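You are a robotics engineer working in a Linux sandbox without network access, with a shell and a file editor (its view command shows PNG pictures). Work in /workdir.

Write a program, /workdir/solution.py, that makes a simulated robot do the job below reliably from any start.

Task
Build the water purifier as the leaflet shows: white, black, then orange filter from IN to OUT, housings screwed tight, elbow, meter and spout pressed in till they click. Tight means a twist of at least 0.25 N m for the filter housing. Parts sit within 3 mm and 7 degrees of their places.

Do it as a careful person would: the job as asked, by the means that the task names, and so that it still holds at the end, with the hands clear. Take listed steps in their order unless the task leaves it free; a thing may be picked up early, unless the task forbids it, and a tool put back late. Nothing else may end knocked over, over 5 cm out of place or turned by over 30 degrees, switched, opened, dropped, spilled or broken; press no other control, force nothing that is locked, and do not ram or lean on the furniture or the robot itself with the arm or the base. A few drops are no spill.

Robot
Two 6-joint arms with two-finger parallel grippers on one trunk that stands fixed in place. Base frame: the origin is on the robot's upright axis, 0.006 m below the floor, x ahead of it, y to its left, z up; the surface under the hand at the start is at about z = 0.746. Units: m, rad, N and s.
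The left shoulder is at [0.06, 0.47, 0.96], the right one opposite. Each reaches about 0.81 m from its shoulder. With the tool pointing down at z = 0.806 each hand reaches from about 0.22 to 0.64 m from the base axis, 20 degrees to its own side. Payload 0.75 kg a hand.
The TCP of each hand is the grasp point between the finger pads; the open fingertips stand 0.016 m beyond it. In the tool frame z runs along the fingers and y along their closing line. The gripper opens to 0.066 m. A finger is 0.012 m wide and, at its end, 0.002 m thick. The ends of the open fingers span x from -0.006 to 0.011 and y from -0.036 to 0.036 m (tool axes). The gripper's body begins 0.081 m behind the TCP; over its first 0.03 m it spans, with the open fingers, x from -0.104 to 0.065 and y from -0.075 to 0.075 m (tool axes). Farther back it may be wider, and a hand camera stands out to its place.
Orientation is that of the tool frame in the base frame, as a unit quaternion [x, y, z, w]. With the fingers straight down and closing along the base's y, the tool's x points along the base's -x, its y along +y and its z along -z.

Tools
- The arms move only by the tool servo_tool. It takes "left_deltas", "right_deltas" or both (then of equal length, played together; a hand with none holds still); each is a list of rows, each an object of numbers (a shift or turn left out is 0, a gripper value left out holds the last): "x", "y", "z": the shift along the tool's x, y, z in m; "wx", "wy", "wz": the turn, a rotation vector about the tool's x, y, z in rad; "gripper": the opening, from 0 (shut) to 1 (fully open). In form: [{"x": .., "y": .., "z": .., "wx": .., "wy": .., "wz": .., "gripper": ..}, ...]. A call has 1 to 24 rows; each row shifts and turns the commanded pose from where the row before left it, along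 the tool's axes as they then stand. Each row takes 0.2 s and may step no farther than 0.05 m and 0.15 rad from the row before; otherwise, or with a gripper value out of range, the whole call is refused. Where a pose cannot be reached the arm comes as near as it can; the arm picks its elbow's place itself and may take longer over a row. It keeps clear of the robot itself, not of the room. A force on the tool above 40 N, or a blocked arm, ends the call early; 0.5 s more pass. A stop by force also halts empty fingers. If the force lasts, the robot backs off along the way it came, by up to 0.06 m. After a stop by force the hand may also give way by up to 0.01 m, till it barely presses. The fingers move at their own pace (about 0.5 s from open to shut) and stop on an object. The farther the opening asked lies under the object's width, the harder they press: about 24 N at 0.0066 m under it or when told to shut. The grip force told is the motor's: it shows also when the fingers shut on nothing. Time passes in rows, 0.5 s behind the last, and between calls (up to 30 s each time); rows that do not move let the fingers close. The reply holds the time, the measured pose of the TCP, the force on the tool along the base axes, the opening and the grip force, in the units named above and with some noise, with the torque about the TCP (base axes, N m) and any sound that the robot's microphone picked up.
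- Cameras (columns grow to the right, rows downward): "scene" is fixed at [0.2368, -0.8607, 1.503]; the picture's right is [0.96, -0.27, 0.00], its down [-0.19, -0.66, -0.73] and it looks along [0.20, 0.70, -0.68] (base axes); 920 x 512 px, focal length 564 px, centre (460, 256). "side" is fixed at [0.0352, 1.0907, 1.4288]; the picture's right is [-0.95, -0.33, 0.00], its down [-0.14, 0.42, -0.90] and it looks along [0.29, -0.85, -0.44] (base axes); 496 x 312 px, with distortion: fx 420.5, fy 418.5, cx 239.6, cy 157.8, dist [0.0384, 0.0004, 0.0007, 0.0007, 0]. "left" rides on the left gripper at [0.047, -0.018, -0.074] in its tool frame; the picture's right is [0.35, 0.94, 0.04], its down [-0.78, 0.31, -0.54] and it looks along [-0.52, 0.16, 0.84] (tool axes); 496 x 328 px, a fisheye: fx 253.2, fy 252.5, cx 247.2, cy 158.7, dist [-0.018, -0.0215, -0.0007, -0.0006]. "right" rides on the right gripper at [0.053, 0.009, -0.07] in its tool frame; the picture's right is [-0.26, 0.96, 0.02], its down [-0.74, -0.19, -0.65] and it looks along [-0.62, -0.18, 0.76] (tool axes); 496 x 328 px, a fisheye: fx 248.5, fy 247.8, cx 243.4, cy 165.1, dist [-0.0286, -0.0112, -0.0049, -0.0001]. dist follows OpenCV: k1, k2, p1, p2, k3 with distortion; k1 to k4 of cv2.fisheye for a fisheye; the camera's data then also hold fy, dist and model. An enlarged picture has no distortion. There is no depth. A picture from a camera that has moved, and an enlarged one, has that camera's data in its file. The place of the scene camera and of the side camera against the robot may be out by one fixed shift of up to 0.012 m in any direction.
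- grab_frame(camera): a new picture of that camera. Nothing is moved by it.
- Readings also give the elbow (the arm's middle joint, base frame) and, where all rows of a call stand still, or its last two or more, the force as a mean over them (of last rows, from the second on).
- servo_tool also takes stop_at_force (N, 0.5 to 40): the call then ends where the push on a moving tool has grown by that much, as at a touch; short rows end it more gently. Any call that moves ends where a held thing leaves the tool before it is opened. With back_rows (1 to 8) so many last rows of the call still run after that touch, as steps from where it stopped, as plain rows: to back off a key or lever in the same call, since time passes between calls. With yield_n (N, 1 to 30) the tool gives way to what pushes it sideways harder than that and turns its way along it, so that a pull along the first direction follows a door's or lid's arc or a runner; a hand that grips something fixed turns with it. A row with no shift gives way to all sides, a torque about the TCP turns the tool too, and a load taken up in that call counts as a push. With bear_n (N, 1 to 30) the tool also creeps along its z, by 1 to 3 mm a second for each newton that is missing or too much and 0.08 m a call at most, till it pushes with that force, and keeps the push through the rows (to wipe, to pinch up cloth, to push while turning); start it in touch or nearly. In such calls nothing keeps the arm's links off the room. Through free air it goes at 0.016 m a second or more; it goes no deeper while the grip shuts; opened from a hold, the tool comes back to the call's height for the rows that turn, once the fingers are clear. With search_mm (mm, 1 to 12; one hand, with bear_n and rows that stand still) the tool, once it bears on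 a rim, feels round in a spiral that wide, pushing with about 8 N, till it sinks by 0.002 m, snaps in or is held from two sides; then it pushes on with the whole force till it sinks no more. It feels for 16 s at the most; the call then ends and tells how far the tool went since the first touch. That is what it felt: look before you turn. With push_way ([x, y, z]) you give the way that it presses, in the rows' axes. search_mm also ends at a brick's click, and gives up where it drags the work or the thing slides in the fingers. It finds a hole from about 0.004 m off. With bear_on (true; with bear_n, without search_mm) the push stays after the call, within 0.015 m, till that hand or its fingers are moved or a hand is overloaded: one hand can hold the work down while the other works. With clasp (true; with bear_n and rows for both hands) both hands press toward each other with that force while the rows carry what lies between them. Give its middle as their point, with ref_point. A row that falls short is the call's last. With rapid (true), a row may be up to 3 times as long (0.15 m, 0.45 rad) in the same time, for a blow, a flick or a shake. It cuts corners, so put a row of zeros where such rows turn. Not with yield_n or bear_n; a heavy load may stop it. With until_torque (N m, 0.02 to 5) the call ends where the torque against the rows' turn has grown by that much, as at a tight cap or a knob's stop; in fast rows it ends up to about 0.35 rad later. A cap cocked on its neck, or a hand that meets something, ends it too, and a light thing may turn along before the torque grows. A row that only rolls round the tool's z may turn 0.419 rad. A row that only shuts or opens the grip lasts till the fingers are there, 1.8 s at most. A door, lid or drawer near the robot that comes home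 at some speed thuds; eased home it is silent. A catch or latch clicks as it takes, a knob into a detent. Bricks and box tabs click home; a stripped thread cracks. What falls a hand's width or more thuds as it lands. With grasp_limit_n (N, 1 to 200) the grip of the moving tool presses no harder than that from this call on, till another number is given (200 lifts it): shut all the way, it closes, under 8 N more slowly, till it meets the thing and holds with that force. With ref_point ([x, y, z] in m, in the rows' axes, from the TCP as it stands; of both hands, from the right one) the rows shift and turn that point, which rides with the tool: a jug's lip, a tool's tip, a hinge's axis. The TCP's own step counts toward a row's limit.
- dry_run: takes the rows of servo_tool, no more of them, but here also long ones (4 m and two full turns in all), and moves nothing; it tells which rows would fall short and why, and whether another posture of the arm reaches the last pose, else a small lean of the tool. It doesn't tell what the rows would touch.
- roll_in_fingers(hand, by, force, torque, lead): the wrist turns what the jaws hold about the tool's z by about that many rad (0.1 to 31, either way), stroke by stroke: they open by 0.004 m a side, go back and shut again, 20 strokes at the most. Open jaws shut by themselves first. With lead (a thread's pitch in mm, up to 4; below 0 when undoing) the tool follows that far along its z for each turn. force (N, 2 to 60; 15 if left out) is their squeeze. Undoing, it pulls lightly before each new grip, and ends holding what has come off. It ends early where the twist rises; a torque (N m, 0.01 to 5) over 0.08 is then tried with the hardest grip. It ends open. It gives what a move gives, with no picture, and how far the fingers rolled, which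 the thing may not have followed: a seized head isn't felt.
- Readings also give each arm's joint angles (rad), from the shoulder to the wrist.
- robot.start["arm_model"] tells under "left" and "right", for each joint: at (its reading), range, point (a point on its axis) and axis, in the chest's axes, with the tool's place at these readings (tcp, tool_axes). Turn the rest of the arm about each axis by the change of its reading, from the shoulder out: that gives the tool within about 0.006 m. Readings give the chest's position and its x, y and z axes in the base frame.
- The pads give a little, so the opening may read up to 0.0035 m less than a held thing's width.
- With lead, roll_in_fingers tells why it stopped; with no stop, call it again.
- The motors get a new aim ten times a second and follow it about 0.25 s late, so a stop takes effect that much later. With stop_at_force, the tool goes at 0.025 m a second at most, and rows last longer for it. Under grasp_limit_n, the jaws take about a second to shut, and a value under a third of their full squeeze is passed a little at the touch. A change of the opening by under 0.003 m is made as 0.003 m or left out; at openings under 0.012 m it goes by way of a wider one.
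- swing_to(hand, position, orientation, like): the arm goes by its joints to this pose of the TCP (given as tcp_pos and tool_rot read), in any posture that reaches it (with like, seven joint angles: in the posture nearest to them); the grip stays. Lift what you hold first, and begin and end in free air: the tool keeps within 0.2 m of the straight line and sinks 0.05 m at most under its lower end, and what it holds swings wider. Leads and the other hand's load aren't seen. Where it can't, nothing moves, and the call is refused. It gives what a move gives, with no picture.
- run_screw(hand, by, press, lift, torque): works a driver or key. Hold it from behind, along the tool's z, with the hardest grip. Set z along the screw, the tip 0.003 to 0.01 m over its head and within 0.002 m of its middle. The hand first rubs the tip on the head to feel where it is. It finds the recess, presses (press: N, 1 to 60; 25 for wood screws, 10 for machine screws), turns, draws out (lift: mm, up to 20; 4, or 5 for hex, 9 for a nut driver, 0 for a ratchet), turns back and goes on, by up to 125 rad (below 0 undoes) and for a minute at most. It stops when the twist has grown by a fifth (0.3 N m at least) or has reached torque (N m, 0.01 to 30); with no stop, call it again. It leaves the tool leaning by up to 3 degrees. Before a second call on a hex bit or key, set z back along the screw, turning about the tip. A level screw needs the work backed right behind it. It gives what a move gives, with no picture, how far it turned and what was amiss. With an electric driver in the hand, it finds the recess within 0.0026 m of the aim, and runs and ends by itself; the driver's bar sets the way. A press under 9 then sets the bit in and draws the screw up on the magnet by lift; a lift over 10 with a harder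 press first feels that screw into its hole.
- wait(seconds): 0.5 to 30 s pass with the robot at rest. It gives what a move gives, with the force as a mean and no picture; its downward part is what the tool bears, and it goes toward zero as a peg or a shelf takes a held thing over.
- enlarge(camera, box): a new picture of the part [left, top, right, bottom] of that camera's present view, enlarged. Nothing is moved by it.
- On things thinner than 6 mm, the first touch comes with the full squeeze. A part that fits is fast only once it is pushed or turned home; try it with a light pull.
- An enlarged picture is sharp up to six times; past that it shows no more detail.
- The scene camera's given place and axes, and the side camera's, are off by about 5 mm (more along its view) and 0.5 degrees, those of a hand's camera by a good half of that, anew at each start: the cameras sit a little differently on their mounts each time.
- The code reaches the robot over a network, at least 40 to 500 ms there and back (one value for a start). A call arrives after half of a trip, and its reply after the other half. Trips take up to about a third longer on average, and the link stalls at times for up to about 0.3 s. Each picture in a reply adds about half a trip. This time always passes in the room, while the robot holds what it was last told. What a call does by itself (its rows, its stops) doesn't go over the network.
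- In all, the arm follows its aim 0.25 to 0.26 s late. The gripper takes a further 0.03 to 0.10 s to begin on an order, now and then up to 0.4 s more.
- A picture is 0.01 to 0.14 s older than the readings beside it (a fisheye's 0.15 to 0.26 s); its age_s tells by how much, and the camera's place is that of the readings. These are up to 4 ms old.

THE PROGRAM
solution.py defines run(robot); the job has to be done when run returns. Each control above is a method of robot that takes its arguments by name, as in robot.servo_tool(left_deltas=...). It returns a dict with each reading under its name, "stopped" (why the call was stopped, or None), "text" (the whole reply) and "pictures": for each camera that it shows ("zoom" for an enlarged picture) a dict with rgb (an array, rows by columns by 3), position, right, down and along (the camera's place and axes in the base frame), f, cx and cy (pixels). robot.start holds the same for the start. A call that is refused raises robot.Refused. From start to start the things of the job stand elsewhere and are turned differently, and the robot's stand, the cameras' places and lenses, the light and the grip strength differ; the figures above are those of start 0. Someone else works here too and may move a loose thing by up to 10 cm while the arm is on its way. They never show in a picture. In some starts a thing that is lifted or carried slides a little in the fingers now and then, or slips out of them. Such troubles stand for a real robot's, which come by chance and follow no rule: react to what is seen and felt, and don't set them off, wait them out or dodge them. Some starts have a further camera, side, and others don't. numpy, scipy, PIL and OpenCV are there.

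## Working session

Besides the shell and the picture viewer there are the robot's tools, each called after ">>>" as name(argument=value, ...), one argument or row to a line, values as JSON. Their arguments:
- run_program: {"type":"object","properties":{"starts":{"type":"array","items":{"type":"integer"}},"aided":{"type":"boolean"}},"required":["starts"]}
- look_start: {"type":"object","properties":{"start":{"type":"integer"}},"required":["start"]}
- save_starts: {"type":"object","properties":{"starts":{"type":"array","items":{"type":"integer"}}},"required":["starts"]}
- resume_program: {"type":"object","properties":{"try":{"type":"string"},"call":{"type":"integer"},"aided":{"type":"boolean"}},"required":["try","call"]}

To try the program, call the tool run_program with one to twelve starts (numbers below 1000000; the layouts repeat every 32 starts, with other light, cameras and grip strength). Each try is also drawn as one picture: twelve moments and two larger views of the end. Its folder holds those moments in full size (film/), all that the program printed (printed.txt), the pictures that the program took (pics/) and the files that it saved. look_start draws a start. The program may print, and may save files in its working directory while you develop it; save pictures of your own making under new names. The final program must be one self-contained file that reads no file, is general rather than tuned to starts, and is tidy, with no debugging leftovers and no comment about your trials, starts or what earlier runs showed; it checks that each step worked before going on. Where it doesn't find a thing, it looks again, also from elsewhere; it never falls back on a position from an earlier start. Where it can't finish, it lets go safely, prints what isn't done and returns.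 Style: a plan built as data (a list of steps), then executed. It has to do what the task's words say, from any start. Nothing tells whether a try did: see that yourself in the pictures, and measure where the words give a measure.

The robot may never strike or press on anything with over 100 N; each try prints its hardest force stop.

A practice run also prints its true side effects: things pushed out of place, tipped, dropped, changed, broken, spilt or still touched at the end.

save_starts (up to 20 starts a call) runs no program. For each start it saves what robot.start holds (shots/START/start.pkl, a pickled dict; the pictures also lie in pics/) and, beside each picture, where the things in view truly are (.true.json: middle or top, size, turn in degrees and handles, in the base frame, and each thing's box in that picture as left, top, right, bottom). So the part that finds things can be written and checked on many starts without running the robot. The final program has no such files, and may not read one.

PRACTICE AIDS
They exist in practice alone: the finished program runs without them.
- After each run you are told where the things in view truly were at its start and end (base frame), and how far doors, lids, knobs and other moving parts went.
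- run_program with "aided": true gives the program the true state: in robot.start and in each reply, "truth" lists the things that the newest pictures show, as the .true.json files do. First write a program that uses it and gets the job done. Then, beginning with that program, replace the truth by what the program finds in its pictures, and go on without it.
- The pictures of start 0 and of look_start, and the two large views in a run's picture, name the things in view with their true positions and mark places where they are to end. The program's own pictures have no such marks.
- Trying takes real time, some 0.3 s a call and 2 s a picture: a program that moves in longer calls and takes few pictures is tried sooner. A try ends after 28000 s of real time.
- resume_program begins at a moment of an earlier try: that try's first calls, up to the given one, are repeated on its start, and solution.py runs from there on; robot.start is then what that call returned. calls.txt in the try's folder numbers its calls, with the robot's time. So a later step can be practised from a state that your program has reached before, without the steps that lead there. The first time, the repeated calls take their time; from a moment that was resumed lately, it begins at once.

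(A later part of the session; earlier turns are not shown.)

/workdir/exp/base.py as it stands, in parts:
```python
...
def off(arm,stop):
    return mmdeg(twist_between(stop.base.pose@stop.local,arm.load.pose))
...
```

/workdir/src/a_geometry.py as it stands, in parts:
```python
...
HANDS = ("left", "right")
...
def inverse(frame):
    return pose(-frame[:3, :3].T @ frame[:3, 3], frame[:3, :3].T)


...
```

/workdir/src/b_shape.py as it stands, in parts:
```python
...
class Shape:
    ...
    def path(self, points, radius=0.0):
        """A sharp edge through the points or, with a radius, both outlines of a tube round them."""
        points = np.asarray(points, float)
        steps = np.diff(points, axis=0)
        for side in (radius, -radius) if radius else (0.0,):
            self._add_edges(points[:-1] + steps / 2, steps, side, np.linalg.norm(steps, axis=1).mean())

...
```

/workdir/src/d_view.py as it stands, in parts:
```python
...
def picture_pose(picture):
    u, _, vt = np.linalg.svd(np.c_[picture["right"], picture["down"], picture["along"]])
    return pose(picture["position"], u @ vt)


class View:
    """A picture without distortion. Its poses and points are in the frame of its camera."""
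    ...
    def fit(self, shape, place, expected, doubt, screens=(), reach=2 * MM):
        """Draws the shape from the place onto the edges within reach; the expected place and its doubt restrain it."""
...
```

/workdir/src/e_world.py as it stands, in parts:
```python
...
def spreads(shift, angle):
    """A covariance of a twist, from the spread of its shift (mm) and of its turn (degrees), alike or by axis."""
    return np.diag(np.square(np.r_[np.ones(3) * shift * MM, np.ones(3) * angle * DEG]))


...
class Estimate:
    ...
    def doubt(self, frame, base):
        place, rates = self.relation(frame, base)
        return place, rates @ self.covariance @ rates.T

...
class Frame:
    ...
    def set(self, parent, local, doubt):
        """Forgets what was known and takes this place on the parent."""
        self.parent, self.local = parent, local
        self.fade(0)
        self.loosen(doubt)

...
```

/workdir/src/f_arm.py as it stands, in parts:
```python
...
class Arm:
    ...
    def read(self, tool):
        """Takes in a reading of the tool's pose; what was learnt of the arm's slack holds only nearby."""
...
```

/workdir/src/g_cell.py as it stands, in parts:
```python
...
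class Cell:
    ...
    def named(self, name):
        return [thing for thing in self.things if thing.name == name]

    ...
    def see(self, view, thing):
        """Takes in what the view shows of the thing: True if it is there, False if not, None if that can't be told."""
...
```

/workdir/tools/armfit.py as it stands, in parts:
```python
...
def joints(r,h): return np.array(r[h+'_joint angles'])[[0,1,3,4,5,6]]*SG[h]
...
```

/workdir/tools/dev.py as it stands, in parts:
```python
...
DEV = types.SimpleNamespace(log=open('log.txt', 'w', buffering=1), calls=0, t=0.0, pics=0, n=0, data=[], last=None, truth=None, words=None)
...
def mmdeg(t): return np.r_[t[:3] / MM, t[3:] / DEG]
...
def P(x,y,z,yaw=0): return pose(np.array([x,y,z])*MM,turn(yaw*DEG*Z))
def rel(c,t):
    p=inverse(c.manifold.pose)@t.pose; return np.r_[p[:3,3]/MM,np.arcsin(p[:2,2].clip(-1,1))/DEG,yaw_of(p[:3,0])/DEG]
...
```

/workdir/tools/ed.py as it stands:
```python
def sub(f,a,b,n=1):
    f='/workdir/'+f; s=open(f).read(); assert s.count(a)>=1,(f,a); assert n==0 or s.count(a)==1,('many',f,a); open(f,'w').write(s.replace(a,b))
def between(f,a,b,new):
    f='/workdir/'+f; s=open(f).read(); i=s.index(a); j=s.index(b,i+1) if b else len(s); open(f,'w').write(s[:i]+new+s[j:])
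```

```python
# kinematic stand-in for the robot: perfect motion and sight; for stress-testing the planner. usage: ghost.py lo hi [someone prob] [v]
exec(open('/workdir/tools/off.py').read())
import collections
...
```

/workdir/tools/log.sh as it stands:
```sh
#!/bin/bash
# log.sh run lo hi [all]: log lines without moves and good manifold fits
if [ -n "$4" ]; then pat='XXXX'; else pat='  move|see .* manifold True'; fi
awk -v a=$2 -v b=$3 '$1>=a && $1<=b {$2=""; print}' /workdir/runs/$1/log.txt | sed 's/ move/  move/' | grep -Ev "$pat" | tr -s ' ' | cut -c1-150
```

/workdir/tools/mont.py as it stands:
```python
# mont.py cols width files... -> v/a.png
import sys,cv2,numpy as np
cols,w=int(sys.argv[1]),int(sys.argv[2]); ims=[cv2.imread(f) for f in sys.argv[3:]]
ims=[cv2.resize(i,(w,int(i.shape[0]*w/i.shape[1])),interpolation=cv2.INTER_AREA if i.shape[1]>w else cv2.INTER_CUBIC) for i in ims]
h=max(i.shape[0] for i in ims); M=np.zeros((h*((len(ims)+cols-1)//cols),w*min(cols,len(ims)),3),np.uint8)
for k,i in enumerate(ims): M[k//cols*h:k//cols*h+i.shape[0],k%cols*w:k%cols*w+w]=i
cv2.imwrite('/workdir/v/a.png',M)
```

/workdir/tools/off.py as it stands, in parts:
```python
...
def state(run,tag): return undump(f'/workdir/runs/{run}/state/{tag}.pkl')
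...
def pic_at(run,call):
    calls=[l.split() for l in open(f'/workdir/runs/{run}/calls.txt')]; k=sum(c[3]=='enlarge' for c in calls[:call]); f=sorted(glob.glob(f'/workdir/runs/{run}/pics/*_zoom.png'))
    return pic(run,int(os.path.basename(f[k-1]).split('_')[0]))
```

```bash
cd /workdir; for s in 0 5; do echo "== $s"; n=$(grep "STEP 23" runs/022_start$s/log.txt | awk '{print $1}'); tools/log.sh 022_start$s $n $((n+85)) | grep -E "spout|snap|STOP|TROU" | grep -v held | head -34 | cut -c1-120; done; echo == 11;  tools/log.sh 022_start11 850 863
```

```text
== 0
964 STEP 23 click the spout into OUT
964 LEG spout 3.8 0.1s right tilt 41>40 w12 from [403. 114.8 807.7] to [ -78. -125. 21.] yaw 180 True
970 see right spout True e0.92 c0.70 s0.67 [-1.3 -1.4 1.1 -0.2 -5.2 0.6]
973 see right spout True e0.94 c0.70 s0.52 [-0.1 -0.3 0.6 0.1 -0.5 0.2]
977 CLOSED spout op 10.8 of 11.8 [ 0.6 -1.1 -0.9 0.1 -0. -0.1]
979 see right spout True e0.56 c0.70 s0.80 [ 0.4 -1.2 3.8 3. 5. -1. ]
979 INHAND spout [ 1. 3.3 0.8 -1.5 0.4 0.2]
983 see right spout True e0.57 c0.70 s0.80 [ 0. -0.6 1.1 0.7 -1.1 0.1]
984 see side spout True e0.76 c0.70 s0.91 [ 2.1 -3. 1. 0.7 3.3 2.5]
984 INHAND spout [-1.1 -1.1 -1. -1.1 -0.4 5.4]
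984 TROUBLE the spout slid in the fingers
988 see right spout True e0.53 c0.70 s0.78 [ 0.7 -0.8 2. -0.4 -2.6 1.6]
989 see side spout True e0.74 c0.70 s0.89 [ 0.1 -1.1 0.6 -0.5 4.9 3.5]
989 INHAND spout [-0.3 0. -0.2 -0.2 0.5 4.4]
1000 SOUND snap
1004 see right spout True e0.95 c0.70 s0.66 [-0.1 -0.2 0.9 0.3 6.2 -0.9]
1005 see side spout True e0.74 c0.70 s0.79 [ 0.3 -0.1 0.1 0.4 -1.2 -1. ]
1005 SEEN spout True [ -77.8 -124.8 21. -0.1 -0.6 -174. ]
1005 LEG spout 2.3 0.7s right tilt 1>0 w12 from [ 446.6 -265.4 853.4] to [ -78. -125. 21.] yaw 180 True
1008 see right spout True e0.89 c0.70 s0.72 [ 0.1 0.1 0.3 0. 4. -4.1]
1011 see right spout True e0.79 c0.70 s0.86 [ 0.4 -0.1 0.1 0.1 0.4 -0.4]
1015 CLOSED spout op 10.8 of 11.8 [-0.7 0.5 0.2 -0.1 -0.4 0.2]
1020 see right spout True e0.82 c0.70 s0.81 [ 0.1 -1.4 3.8 -1.7 4.2 -5.1]
1021 see scene spout True e0.64 c0.70 s0.79 [ 0.1 0.7 -0. -0.9 -1.6 -1. ]
1022 see side spout True e0.69 c0.70 s0.78 [-0. -1.7 -0.1 0.2 -1. 0.4]
1022 SEEN spout True [ -78.7 -125.3 20.3 1. -0.3 -172. ]
1022 LEG spout 2.3 0.8s right tilt 9>10 w12 from [ 446.8 -266.5 853.1] to [ -78. -125. 21.] yaw 180 True
1026 see right spout True e0.97 c0.70 s0.95 [ 1. -0.9 -0.9 0.4 3.3 -2.8]
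1029 see right spout True e0.96 c0.70 s1.00 [-0.3 0.4 0.1 -0.2 -0.1 -0. ]
1033 CLOSED spout op 10.8 of 11.8 [ 0.1 -1.6 -1.9 -1.2 -0. -1.2]
1038 see right spout True e0.86 c0.70 s0.94 [-2. -2.2 2.3 1.2 7.4 -6.8]
1039 see scene spout True e0.73 c0.70 s0.80 [-0.7 -2.3 -1.1 -0. -0.5 0.2]
1040 see side spout True e0.73 c0.70 s0.78 [-0.6 1.2 -0. -0. -0.5 0. ]
1040 SEEN spout True [ -78.4 -125.6 21. 0.4 -0. -169.9]
== 5
882 STEP 23 click the spout into OUT
882 LEG spout 3.0 0.1s right tilt 41>40 w12 from [306.6 177.7 805.2] to [ -78. -125. 21.] yaw 180 True
888 see right spout True e0.77 c0.70 s0.69 [-0.5 -0.8 1.2 -0.5 -3.7 0.7]
891 see right spout True e0.89 c0.70 s0.54 [-0. -0.7 1.1 0. -5.4 1.4]
895 CLOSED spout op 10.5 of 11.8 [-0.2 0.5 -0. 0. -0.1 -0. ]
897 see right spout True e0.65 c0.70 s0.65 [ 0.2 -1.3 2.8 0.3 3.8 -1. ]
897 INHAND spout [ 0.2 1.2 1.6 0.7 -0. -1. ]
902 see right spout True e0.67 c0.70 s0.64 [ 0.1 -0.1 -0.8 1.9 0.9 -0.5]
903 see side spout True e0.78 c0.70 s0.92 [ 2. -2.5 0.1 0.3 1.4 0.5]
903 INHAND spout [-0.4 -0.9 -1.6 -1.3 -0.1 1.1]
914 SOUND snap
918 see right spout True e0.92 c0.70 s0.70 [ 0.2 0.6 -0.2 -0.8 2.7 -1. ]
919 see scene spout True e0.90 c0.70 s0.29 [-0.3 0.3 0.6 -0.7 -2.8 -1.1]
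920 see side spout True e0.76 c0.70 s0.79 [-0.5 0.7 -0. -0.2 -1.5 -1.2]
920 SEEN spout True [ -78.3 -124.6 21.2 0.2 -0.7 -175.1]
920 LEG spout 2.5 1.0s right tilt 1>0 w12 from [ 387.5 -221.8 850.5] to [ -78. -125. 21.] yaw 180 True
923 see right spout True e0.94 c0.70 s0.75 [ 0.2 -0.2 0.4 0.2 1.4 -1.3]
926 see right spout True e0.74 c0.70 s0.87 [ 0.3 -0.6 0.7 0.2 0.4 -0.4]
930 CLOSED spout op 10.5 of 11.8 [-0. 0.4 -0.1 0. -0.1 0. ]
935 see right spout True e1.00 c0.70 s0.70 [-0.1 -0.1 0.5 -0.3 3.7 -5.8]
936 see scene spout True e0.80 c0.70 s0.80 [ 0. -0.3 0.3 0. 0.1 -0. ]
937 see side spout True e0.73 c0.70 s0.79 [ 0. -0.2 -0.1 -0. -0.6 -0.1]
937 SEEN spout True [ -78.1 -124.9 21. -0. -0.1 -173.3]
937 LEG spout 2.3 1.0s right tilt 0>0 w12 from [ 387.4 -222.1 850.2] to [ -78. -125. 21.] yaw 180 True
940 see right spout True e0.94 c0.70 s0.77 [ 0.1 -0.3 -0. 0. 0.2 -0.3]
943 see right spout True e0.75 c0.70 s0.86 [-0.3 1.5 1.6 -0.5 -0. -0.5]
947 CLOSED spout op 10.5 of 11.8 [-0.5 -0.3 0.1 0.1 -0.1 -0.1]
952 see right spout True e0.73 c0.70 s0.57 [-1. -2.6 5.9 3.3 1.2 -6.5]
953 see scene spout True e0.76 c0.70 s0.80 [ 0.3 -2.1 -2. -0.8 -1.1 3.2]
954 see side spout True e0.74 c0.70 s0.79 [-0. 0.1 -0.1 -0.4 -0.9 -1. ]
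954 SEEN spout True [ -78. -124.4 21.1 -0.2 -0.8 -175.1]
954 LEG spout 2.5 1.1s right tilt 1>0 w12 from [ 387.2 -221.7 850.1] to [ -78. -125. 21.] yaw 180 True
957 see right spout True e0.89 c0.70 s0.76 [ 0.2 -0.5 0.2 0.1 1.6 -1.3]
960 see right spout True e0.69 c0.70 s0.88 [ 0.4 -4.5 -0.5 1.4 -3.7 5.5]
== 11
850 at [ -79.3 -125.1 39.4 0.3 0.2 179.9]
851 at [ -77.6 -124.4 37.8 0.1 -0. 179.9]
852 at [ -77. -124.4 37.8 -0.1 -0.1 179.8]
853 at [ -79.8 -125.2 31.9 0.3 0.1 -179.9]
854 at [ -79.5 -125.3 26.3 0.6 0.2 179.8]
855 at [ -78.5 -124.6 23. 0.1 0.1 -179.8]
856 at [ -77.5 -124.4 22.4 -0. 0.1 -179.8]
857 SOUND snap
857 at [ -77.8 -124.9 20.7 0.2 0.1 179.9]
858 at [ -78.3 -124.9 20.2 0.1 -0. 179.8]
861 see right spout True e0.75 c0.70 s0.69 [ 0.5 -8.4 14.4 0. -0.2 0.9]
862 see scene spout False e0.46 c0.70 s0.65 [-0.1 0.7 0.5 0.1 0.4 0.4]
863 see side spout False e0.47 c0.70 s0.63 [ 0.6 0.5 0.2 -0.1 -0.1 -0.5]
863 SEEN spout True [ -77.8 -125.3 10.6 0.1 0.1 179.2]
863 STEP 24 take the hands away
```

```bash
cd /workdir; python - <<'E'
exec(open('/workdir/tools/ed.py').read())
sub('tools/off.py',"f=sorted(glob.glob(f'/workdir/runs/{run}/pics/*_zoom.png'))\n","f=sorted(glob.glob(f'/workdir/runs/{run}/pics/*_zoom.png'),key=lambda p:int(os.path.basename(p).split('_')[0]))\n")
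E
cat >> tools/off.py <<'E'
def cam_at(run,call):
    l=open(f'/workdir/runs/{run}/calls.txt').readlines()[call-1]; return next(n for n in ('scene','side','left','right') if n in l)
def view_at(c,run,call,name):
    p=pic_at(run,call)
    if name in HANDS: c.arms[name].read(picture_pose(p)@inverse(c.arms[name].mount))
    return View(p,c.cameras[name])
def looks(run,what,lo=0,hi=9999):
    out=[]
    for l in open(f'/workdir/runs/{run}/log.txt'):
        w=l.split()
        if len(w)>4 and w[2]=='see' and what in l and lo<=int(w[0])<=hi: out.append((int(w[0]),w[3]))
    return list(dict.fromkeys(out))
E
sed -n 1004p runs/022_start0/calls.txt; python - <<'E'
exec(open('/workdir/tools/off.py').read())
for run,lo,hi in (('022_start0',1004,1045),('022_start5',918,960)):
  for call,name in looks(run,'spout',lo,hi):
    try:
        w=state(run,'s22'); c=w.cell; t=c.named('spout')[0]
        for a in c.arms.values(): a.joints.read=w.parkings[a.side]; a.opening=.026
        v=view_at(c,run,call,name)
    except IndexError: print('nopic',call); continue
    t.set(c.manifold,P(-78,-125,21,180),spreads(np.array([1,1,3]),np.array([2,2,10])))
    c.see(v,c.manifold); ok=c.see(v,t); f=DEV.fit and DEV.fit[0]
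    print(call,name,ok,'e%.2f s%.2f'%(f.edge_share,f.seen_share) if f else '',rel(c,t),'sig',mmdeg(np.sqrt(np.diag(c.estimate.doubt(t,c.manifold)[1]))))
E
```

```text
1004 1500.0 s enlarge
1004 right True e0.96 s0.67 [ -77.7 -124.9   21.4   -0.3   -1.  -174. ] sig [0.5 0.8 0.8 1.1 0.4 1.7]
1005 side True e0.86 s0.79 [ -78.1 -125.1   21.2   -0.1    0.8 -162.4] sig [0.6 1.  0.8 1.3 0.5 2.1]
1008 right True e0.96 s0.73 [ -78.2 -124.8   20.1    0.1   -0.2 -168.8] sig [0.6 0.5 1.8 0.3 0.8 1.3]
1011 right True e0.89 s0.84 [ -78.  -125.1   20.6   -0.6    0.1  166.8] sig [0.8 0.5 1.8 0.5 1.1 2. ]
1020 right True e0.89 s0.76 [ -78.3 -124.8   19.9    0.2   -0.2 -168.9] sig [0.6 0.5 1.7 0.3 0.8 1.1]
1021 scene True e0.75 s0.80 [ -78.1 -124.9   20.7    0.5   -0.1 -170. ] sig [0.5 0.9 1.2 0.5 0.3 0.7]
1022 side True e0.87 s0.79 [ -78.3 -125.2   21.3    0.     1.  -162.7] sig [0.6 1.  0.8 1.3 0.5 2.1]
1026 right True e0.92 s0.95 [ -78.3 -124.3   20.3    0.    -0.3 -167.8] sig [0.9 0.6 1.9 0.4 0.8 0.4]
1029 right True e0.96 s1.00 [ -77.9 -124.9   20.7   -0.2   -0.1 -168.1] sig [0.9 0.9 1.1 0.4 0.8 0.6]
1038 right True e0.91 s0.92 [ -78.  -125.3   19.3   -0.1   -0.1 -168.8] sig [0.8 0.6 1.8 0.4 0.7 0.4]
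1039 scene True e0.78 s0.80 [ -78.2 -124.9   20.7    0.5   -0.1 -170. ] sig [0.5 0.9 1.2 0.5 0.3 0.7]
1040 side True e0.85 s0.79 [ -78.1 -125.1   21.2   -0.1    0.9 -162.3] sig [0.6 1.  0.8 1.2 0.4 2.1]
1043 right True e0.96 s0.95 [ -78.2 -124.8   20.6    0.1   -0.  -168.1] sig [0.9 0.6 1.8 0.4 0.7 0.4]
918 right True e0.82 s0.70 [ -78.3 -124.5   20.2   -0.2    0.4 -177.1] sig [0.5 0.8 0.9 1.1 0.4 1.7]
919 scene False e0.46 s0.81 [ -78. -125.   21.   -0.    0.  180.] sig [ 1.  1.  3.  2.  2. 10.]
920 side True e0.79 s0.78 [ -78.1 -125.1   20.5    0.8   -0.8 -173.4] sig [0.8 0.8 0.8 0.8 0.7 1. ]
923 right True e0.89 s0.77 [ -78.2 -124.8   20.6   -0.2   -0.  -173.3] sig [0.6 0.5 1.7 0.3 0.9 1. ]
926 right True e0.81 s0.86 [ -78.  -124.7   20.7   -0.5   -0.1  167.7] sig [0.8 0.6 1.8 0.5 1.  0.6]
935 right True e0.86 s0.71 [ -78.7 -124.    22.    -0.5   -0.4 -169.7] sig [0.6 0.5 2.2 0.3 0.8 1.3]
936 scene True e0.74 s0.89 [ -78.3 -124.5   23.8   -0.2   -1.3 -173.3] sig [0.5 0.9 1.1 0.6 0.3 1. ]
937 side True e0.73 s0.78 [ -78.2 -125.1   20.4    0.9   -0.9 -173.5] sig [0.8 0.8 0.8 0.8 0.7 1. ]
940 right True e0.85 s0.73 [ -78.3 -124.8   19.6   -0.2    0.1 -171.2] sig [0.6 0.5 1.9 0.3 0.9 1.1]
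943 right True e0.86 s0.84 [ -78.3 -124.4   18.1   -0.4   -0.4  173.2] sig [0.8 0.6 1.4 0.4 1.  0.5]
952 right True e0.88 s0.66 [ -78.  -125.    21.    -0.8    0.3 -159.4] sig [0.6 0.5 2.3 0.4 0.8 1.9]
953 scene True e0.79 s0.80 [ -78.4 -124.8   21.1   -0.1   -0.4 -174.6] sig [0.5 0.9 1.1 0.6 0.3 1.2]
954 side True e0.73 s0.78 [ -78.2 -125.1   20.4    1.    -1.  -173.5] sig [0.8 0.8 0.8 0.8 0.7 1. ]
957 right True e0.89 s0.74 [ -78.2 -124.8   19.8   -0.4    0.1 -171.1] sig [0.6 0.5 1.9 0.3 0.8 1.1]
960 right True e0.81 s0.84 [ -78.2 -125.4   19.9   -0.9    0.8  164.5] sig [0.8 0.6 1.6 0.5 1.1 0.6]
```

```bash
cd /workdir; rm -rf /tmp/off/fit; python - <<'E'
exec(open('/workdir/tools/off.py').read())
for run,call,name in (('022_start0',1004,'right'),('022_start0',1005,'side'),('022_start0',1011,'right'),('022_start0',1021,'scene'),('022_start5',926,'right'),('022_start5',952,'right'),('022_start5',918,'right'),('022_start5',960,'right')):
    w=state(run,'s22'); c=w.cell; t=c.named('spout')[0]
    for a in c.arms.values(): a.joints.read=w.parkings[a.side]; a.opening=.026
    v=view_at(c,run,call,name); DEV.calls=call
    t.set(c.manifold,P(-78,-125,21,180),spreads(np.array([1,1,3]),np.array([2,2,10])))
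    c.see(v,c.manifold); os.system('rm -f fit/%04d*'%call); ok=c.see(v,t)
E
python tools/mont.py 4 400 /tmp/off/fit/*.jpg
```

```text
(no output)
```

View /workdir/v/a.png

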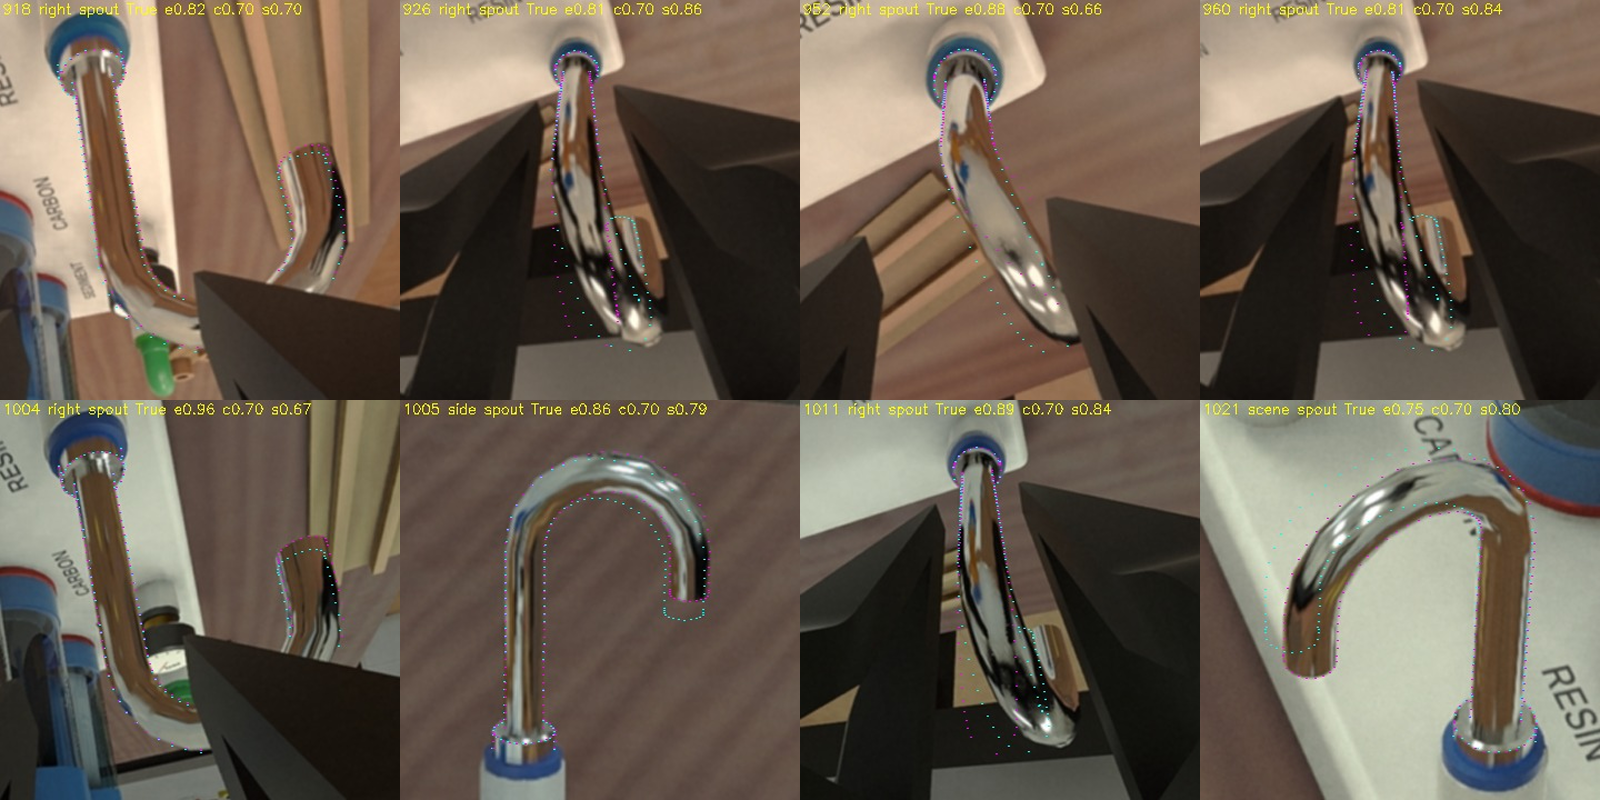

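```bash
cd /workdir; tools/log.sh 022_start11 326 336 all | grep -v manifold; echo; tools/log.sh 022_start10 692 699 all | grep -v manifold
```

```text
326 move right 1 err [ 0.6 -0.5 1.4 -0. -0.1 -0. ] F [ 0. -0.2 6.4] T [-0.09, 0.18, 0.01] op 22.4 push 0
326 at [ 1.2 -0.4 108.2 0.1 -0. 139.8]
327 move right 1 err [ 0.8 0.1 3.5 0.2 -0.3 -0.1] F [6. 3.5 9.5] T [-0.16, 0.21, 0.03] op 22.4 push 0
327 at [ 1.4 0.3 107.7 -0.1 -0.2 139.7]
328 move right 1 err [-0.2 -0.2 -1.8 -0.3 0.2 0.1] F [-2.2 -0.5 7.2] T [0.12, -0.32, -0.02] op 22.4 push 6
328 at [ 0.2 -0.2 103.9 0.5 0.2 140. ]
329 move right 1 err [-0.3 -0.3 1.5 0. 0.1 0.2] F [12. 7.2 8. ] T [-0.22, 0.21, 0.04] op 22.4 push 6
329 at [ 0.2 -0.1 103.4 0.3 -0.1 140.1]
330 move right 1 err [ 0. -0.3 1.3 0. -0.3 0.1] F [-0.3 0.1 18. ] T [-0.17, 0.3, 0.01] op 22.4 push 12
330 at [ 0.6 -0.2 102.7 -0. -0.1 140. ]
331 move right 1 err [ 0.2 -0.2 1.9 -0. -0.1 -0. ] F [-11.6 -8.3 18.6] T [0.13, -0.23, -0.01] op 22.4 push 18
331 at [ 0.8 -0.1 102.6 0.1 -0. 139.9]
332 move right 1 err [ 0.1 -0.5 -0.1 -0. -0.1 -0. ] F [ 6.4 3.2 32.8] T [-0.27, 0.06, 0.0] op 22.4 push 24
332 at [ 0.7 -0.3 100.5 0.1 -0. 139.9]
333 STOPPED stopped in row 2 (right hand): the force on the tool passed its limit at 40 N (the readings are from after the stop); the commanded pose i
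333 move right 1 err [-0.6 -0.5 1.8 -0. -0.1 -0. ] F [-9.5 -5.7 -3.7] T [0.22, -0.3, 0.0] op 22.4 push 24
333 at [ -0. -0.3 100.3 0.1 -0. 139.9]
334 move right 1 err [ 0.1 0. 0.2 -0.1 0. -0. ] F [-10.8 -6.8 5.3] T [0.05, 0.06, 0.02] op 22.4 push 0
334 at [ 0.6 0.2 100.4 0.3 0.1 139.9]
336 move right 5 err [ 0.2 0.6 -7.4 -0.3 0.6 -0.1] F [-0.3 0.4 -5.5] T [0.12, -0.31, 0.01] op 37.5 push 0

692 move right 1 err [ 0.2 0.2 -1. 0. 0.1 -0.2] F [-0.3 -1.2 3.1] T [-0.18, 0.2, -0.13] op 65.9
693 CLOSED housing op 58.0 of 58.6 [ 0.4 -0. 0.9 0. 0.1 0.2]
694 move right 3 err [-0.5 -1. -6. -0.7 0.2 0.2] F [ 1.5 2.7 -7.4] T [0.22, -0.18, 0.07] op 58.0
695 see right housing True e0.95 c0.81 s1.00 [ 0.2 0.9 -0.1 -0.1 0. -0. ]
695 INHAND housing [-0.1 -0.1 -0.7 -0. 0. -0. ]
695 LEG housing 2.0 0.0s right held tilt 39>40 w59 from [430.1 80.9 832.9] to [ 0. -90. 11.] yaw 60 True
696 TROUBLE something held the right arm up
696 LEG housing 2.0 0.0s right held tilt 40>40 w59 from [ 557. -193.7 985.9] to [ 0. -90. 11.] yaw 30 True
697 move right 8 err [-0.1 -0.2 -1.2 -0. 0.1 0. ] F [12.7 5.2 -0.5] T [-0.15, 0.17, 0.15] op 57.6
698 move right 1 err [-0.1 0.7 -0.2 0.1 0.3 0.1] F [-1. -0.6 1.4] T [-0.15, -0.01, 0.05] op 57.6
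698 at [ -0.7 -89.1 131.8 0.3 -0.1 30.1]
```

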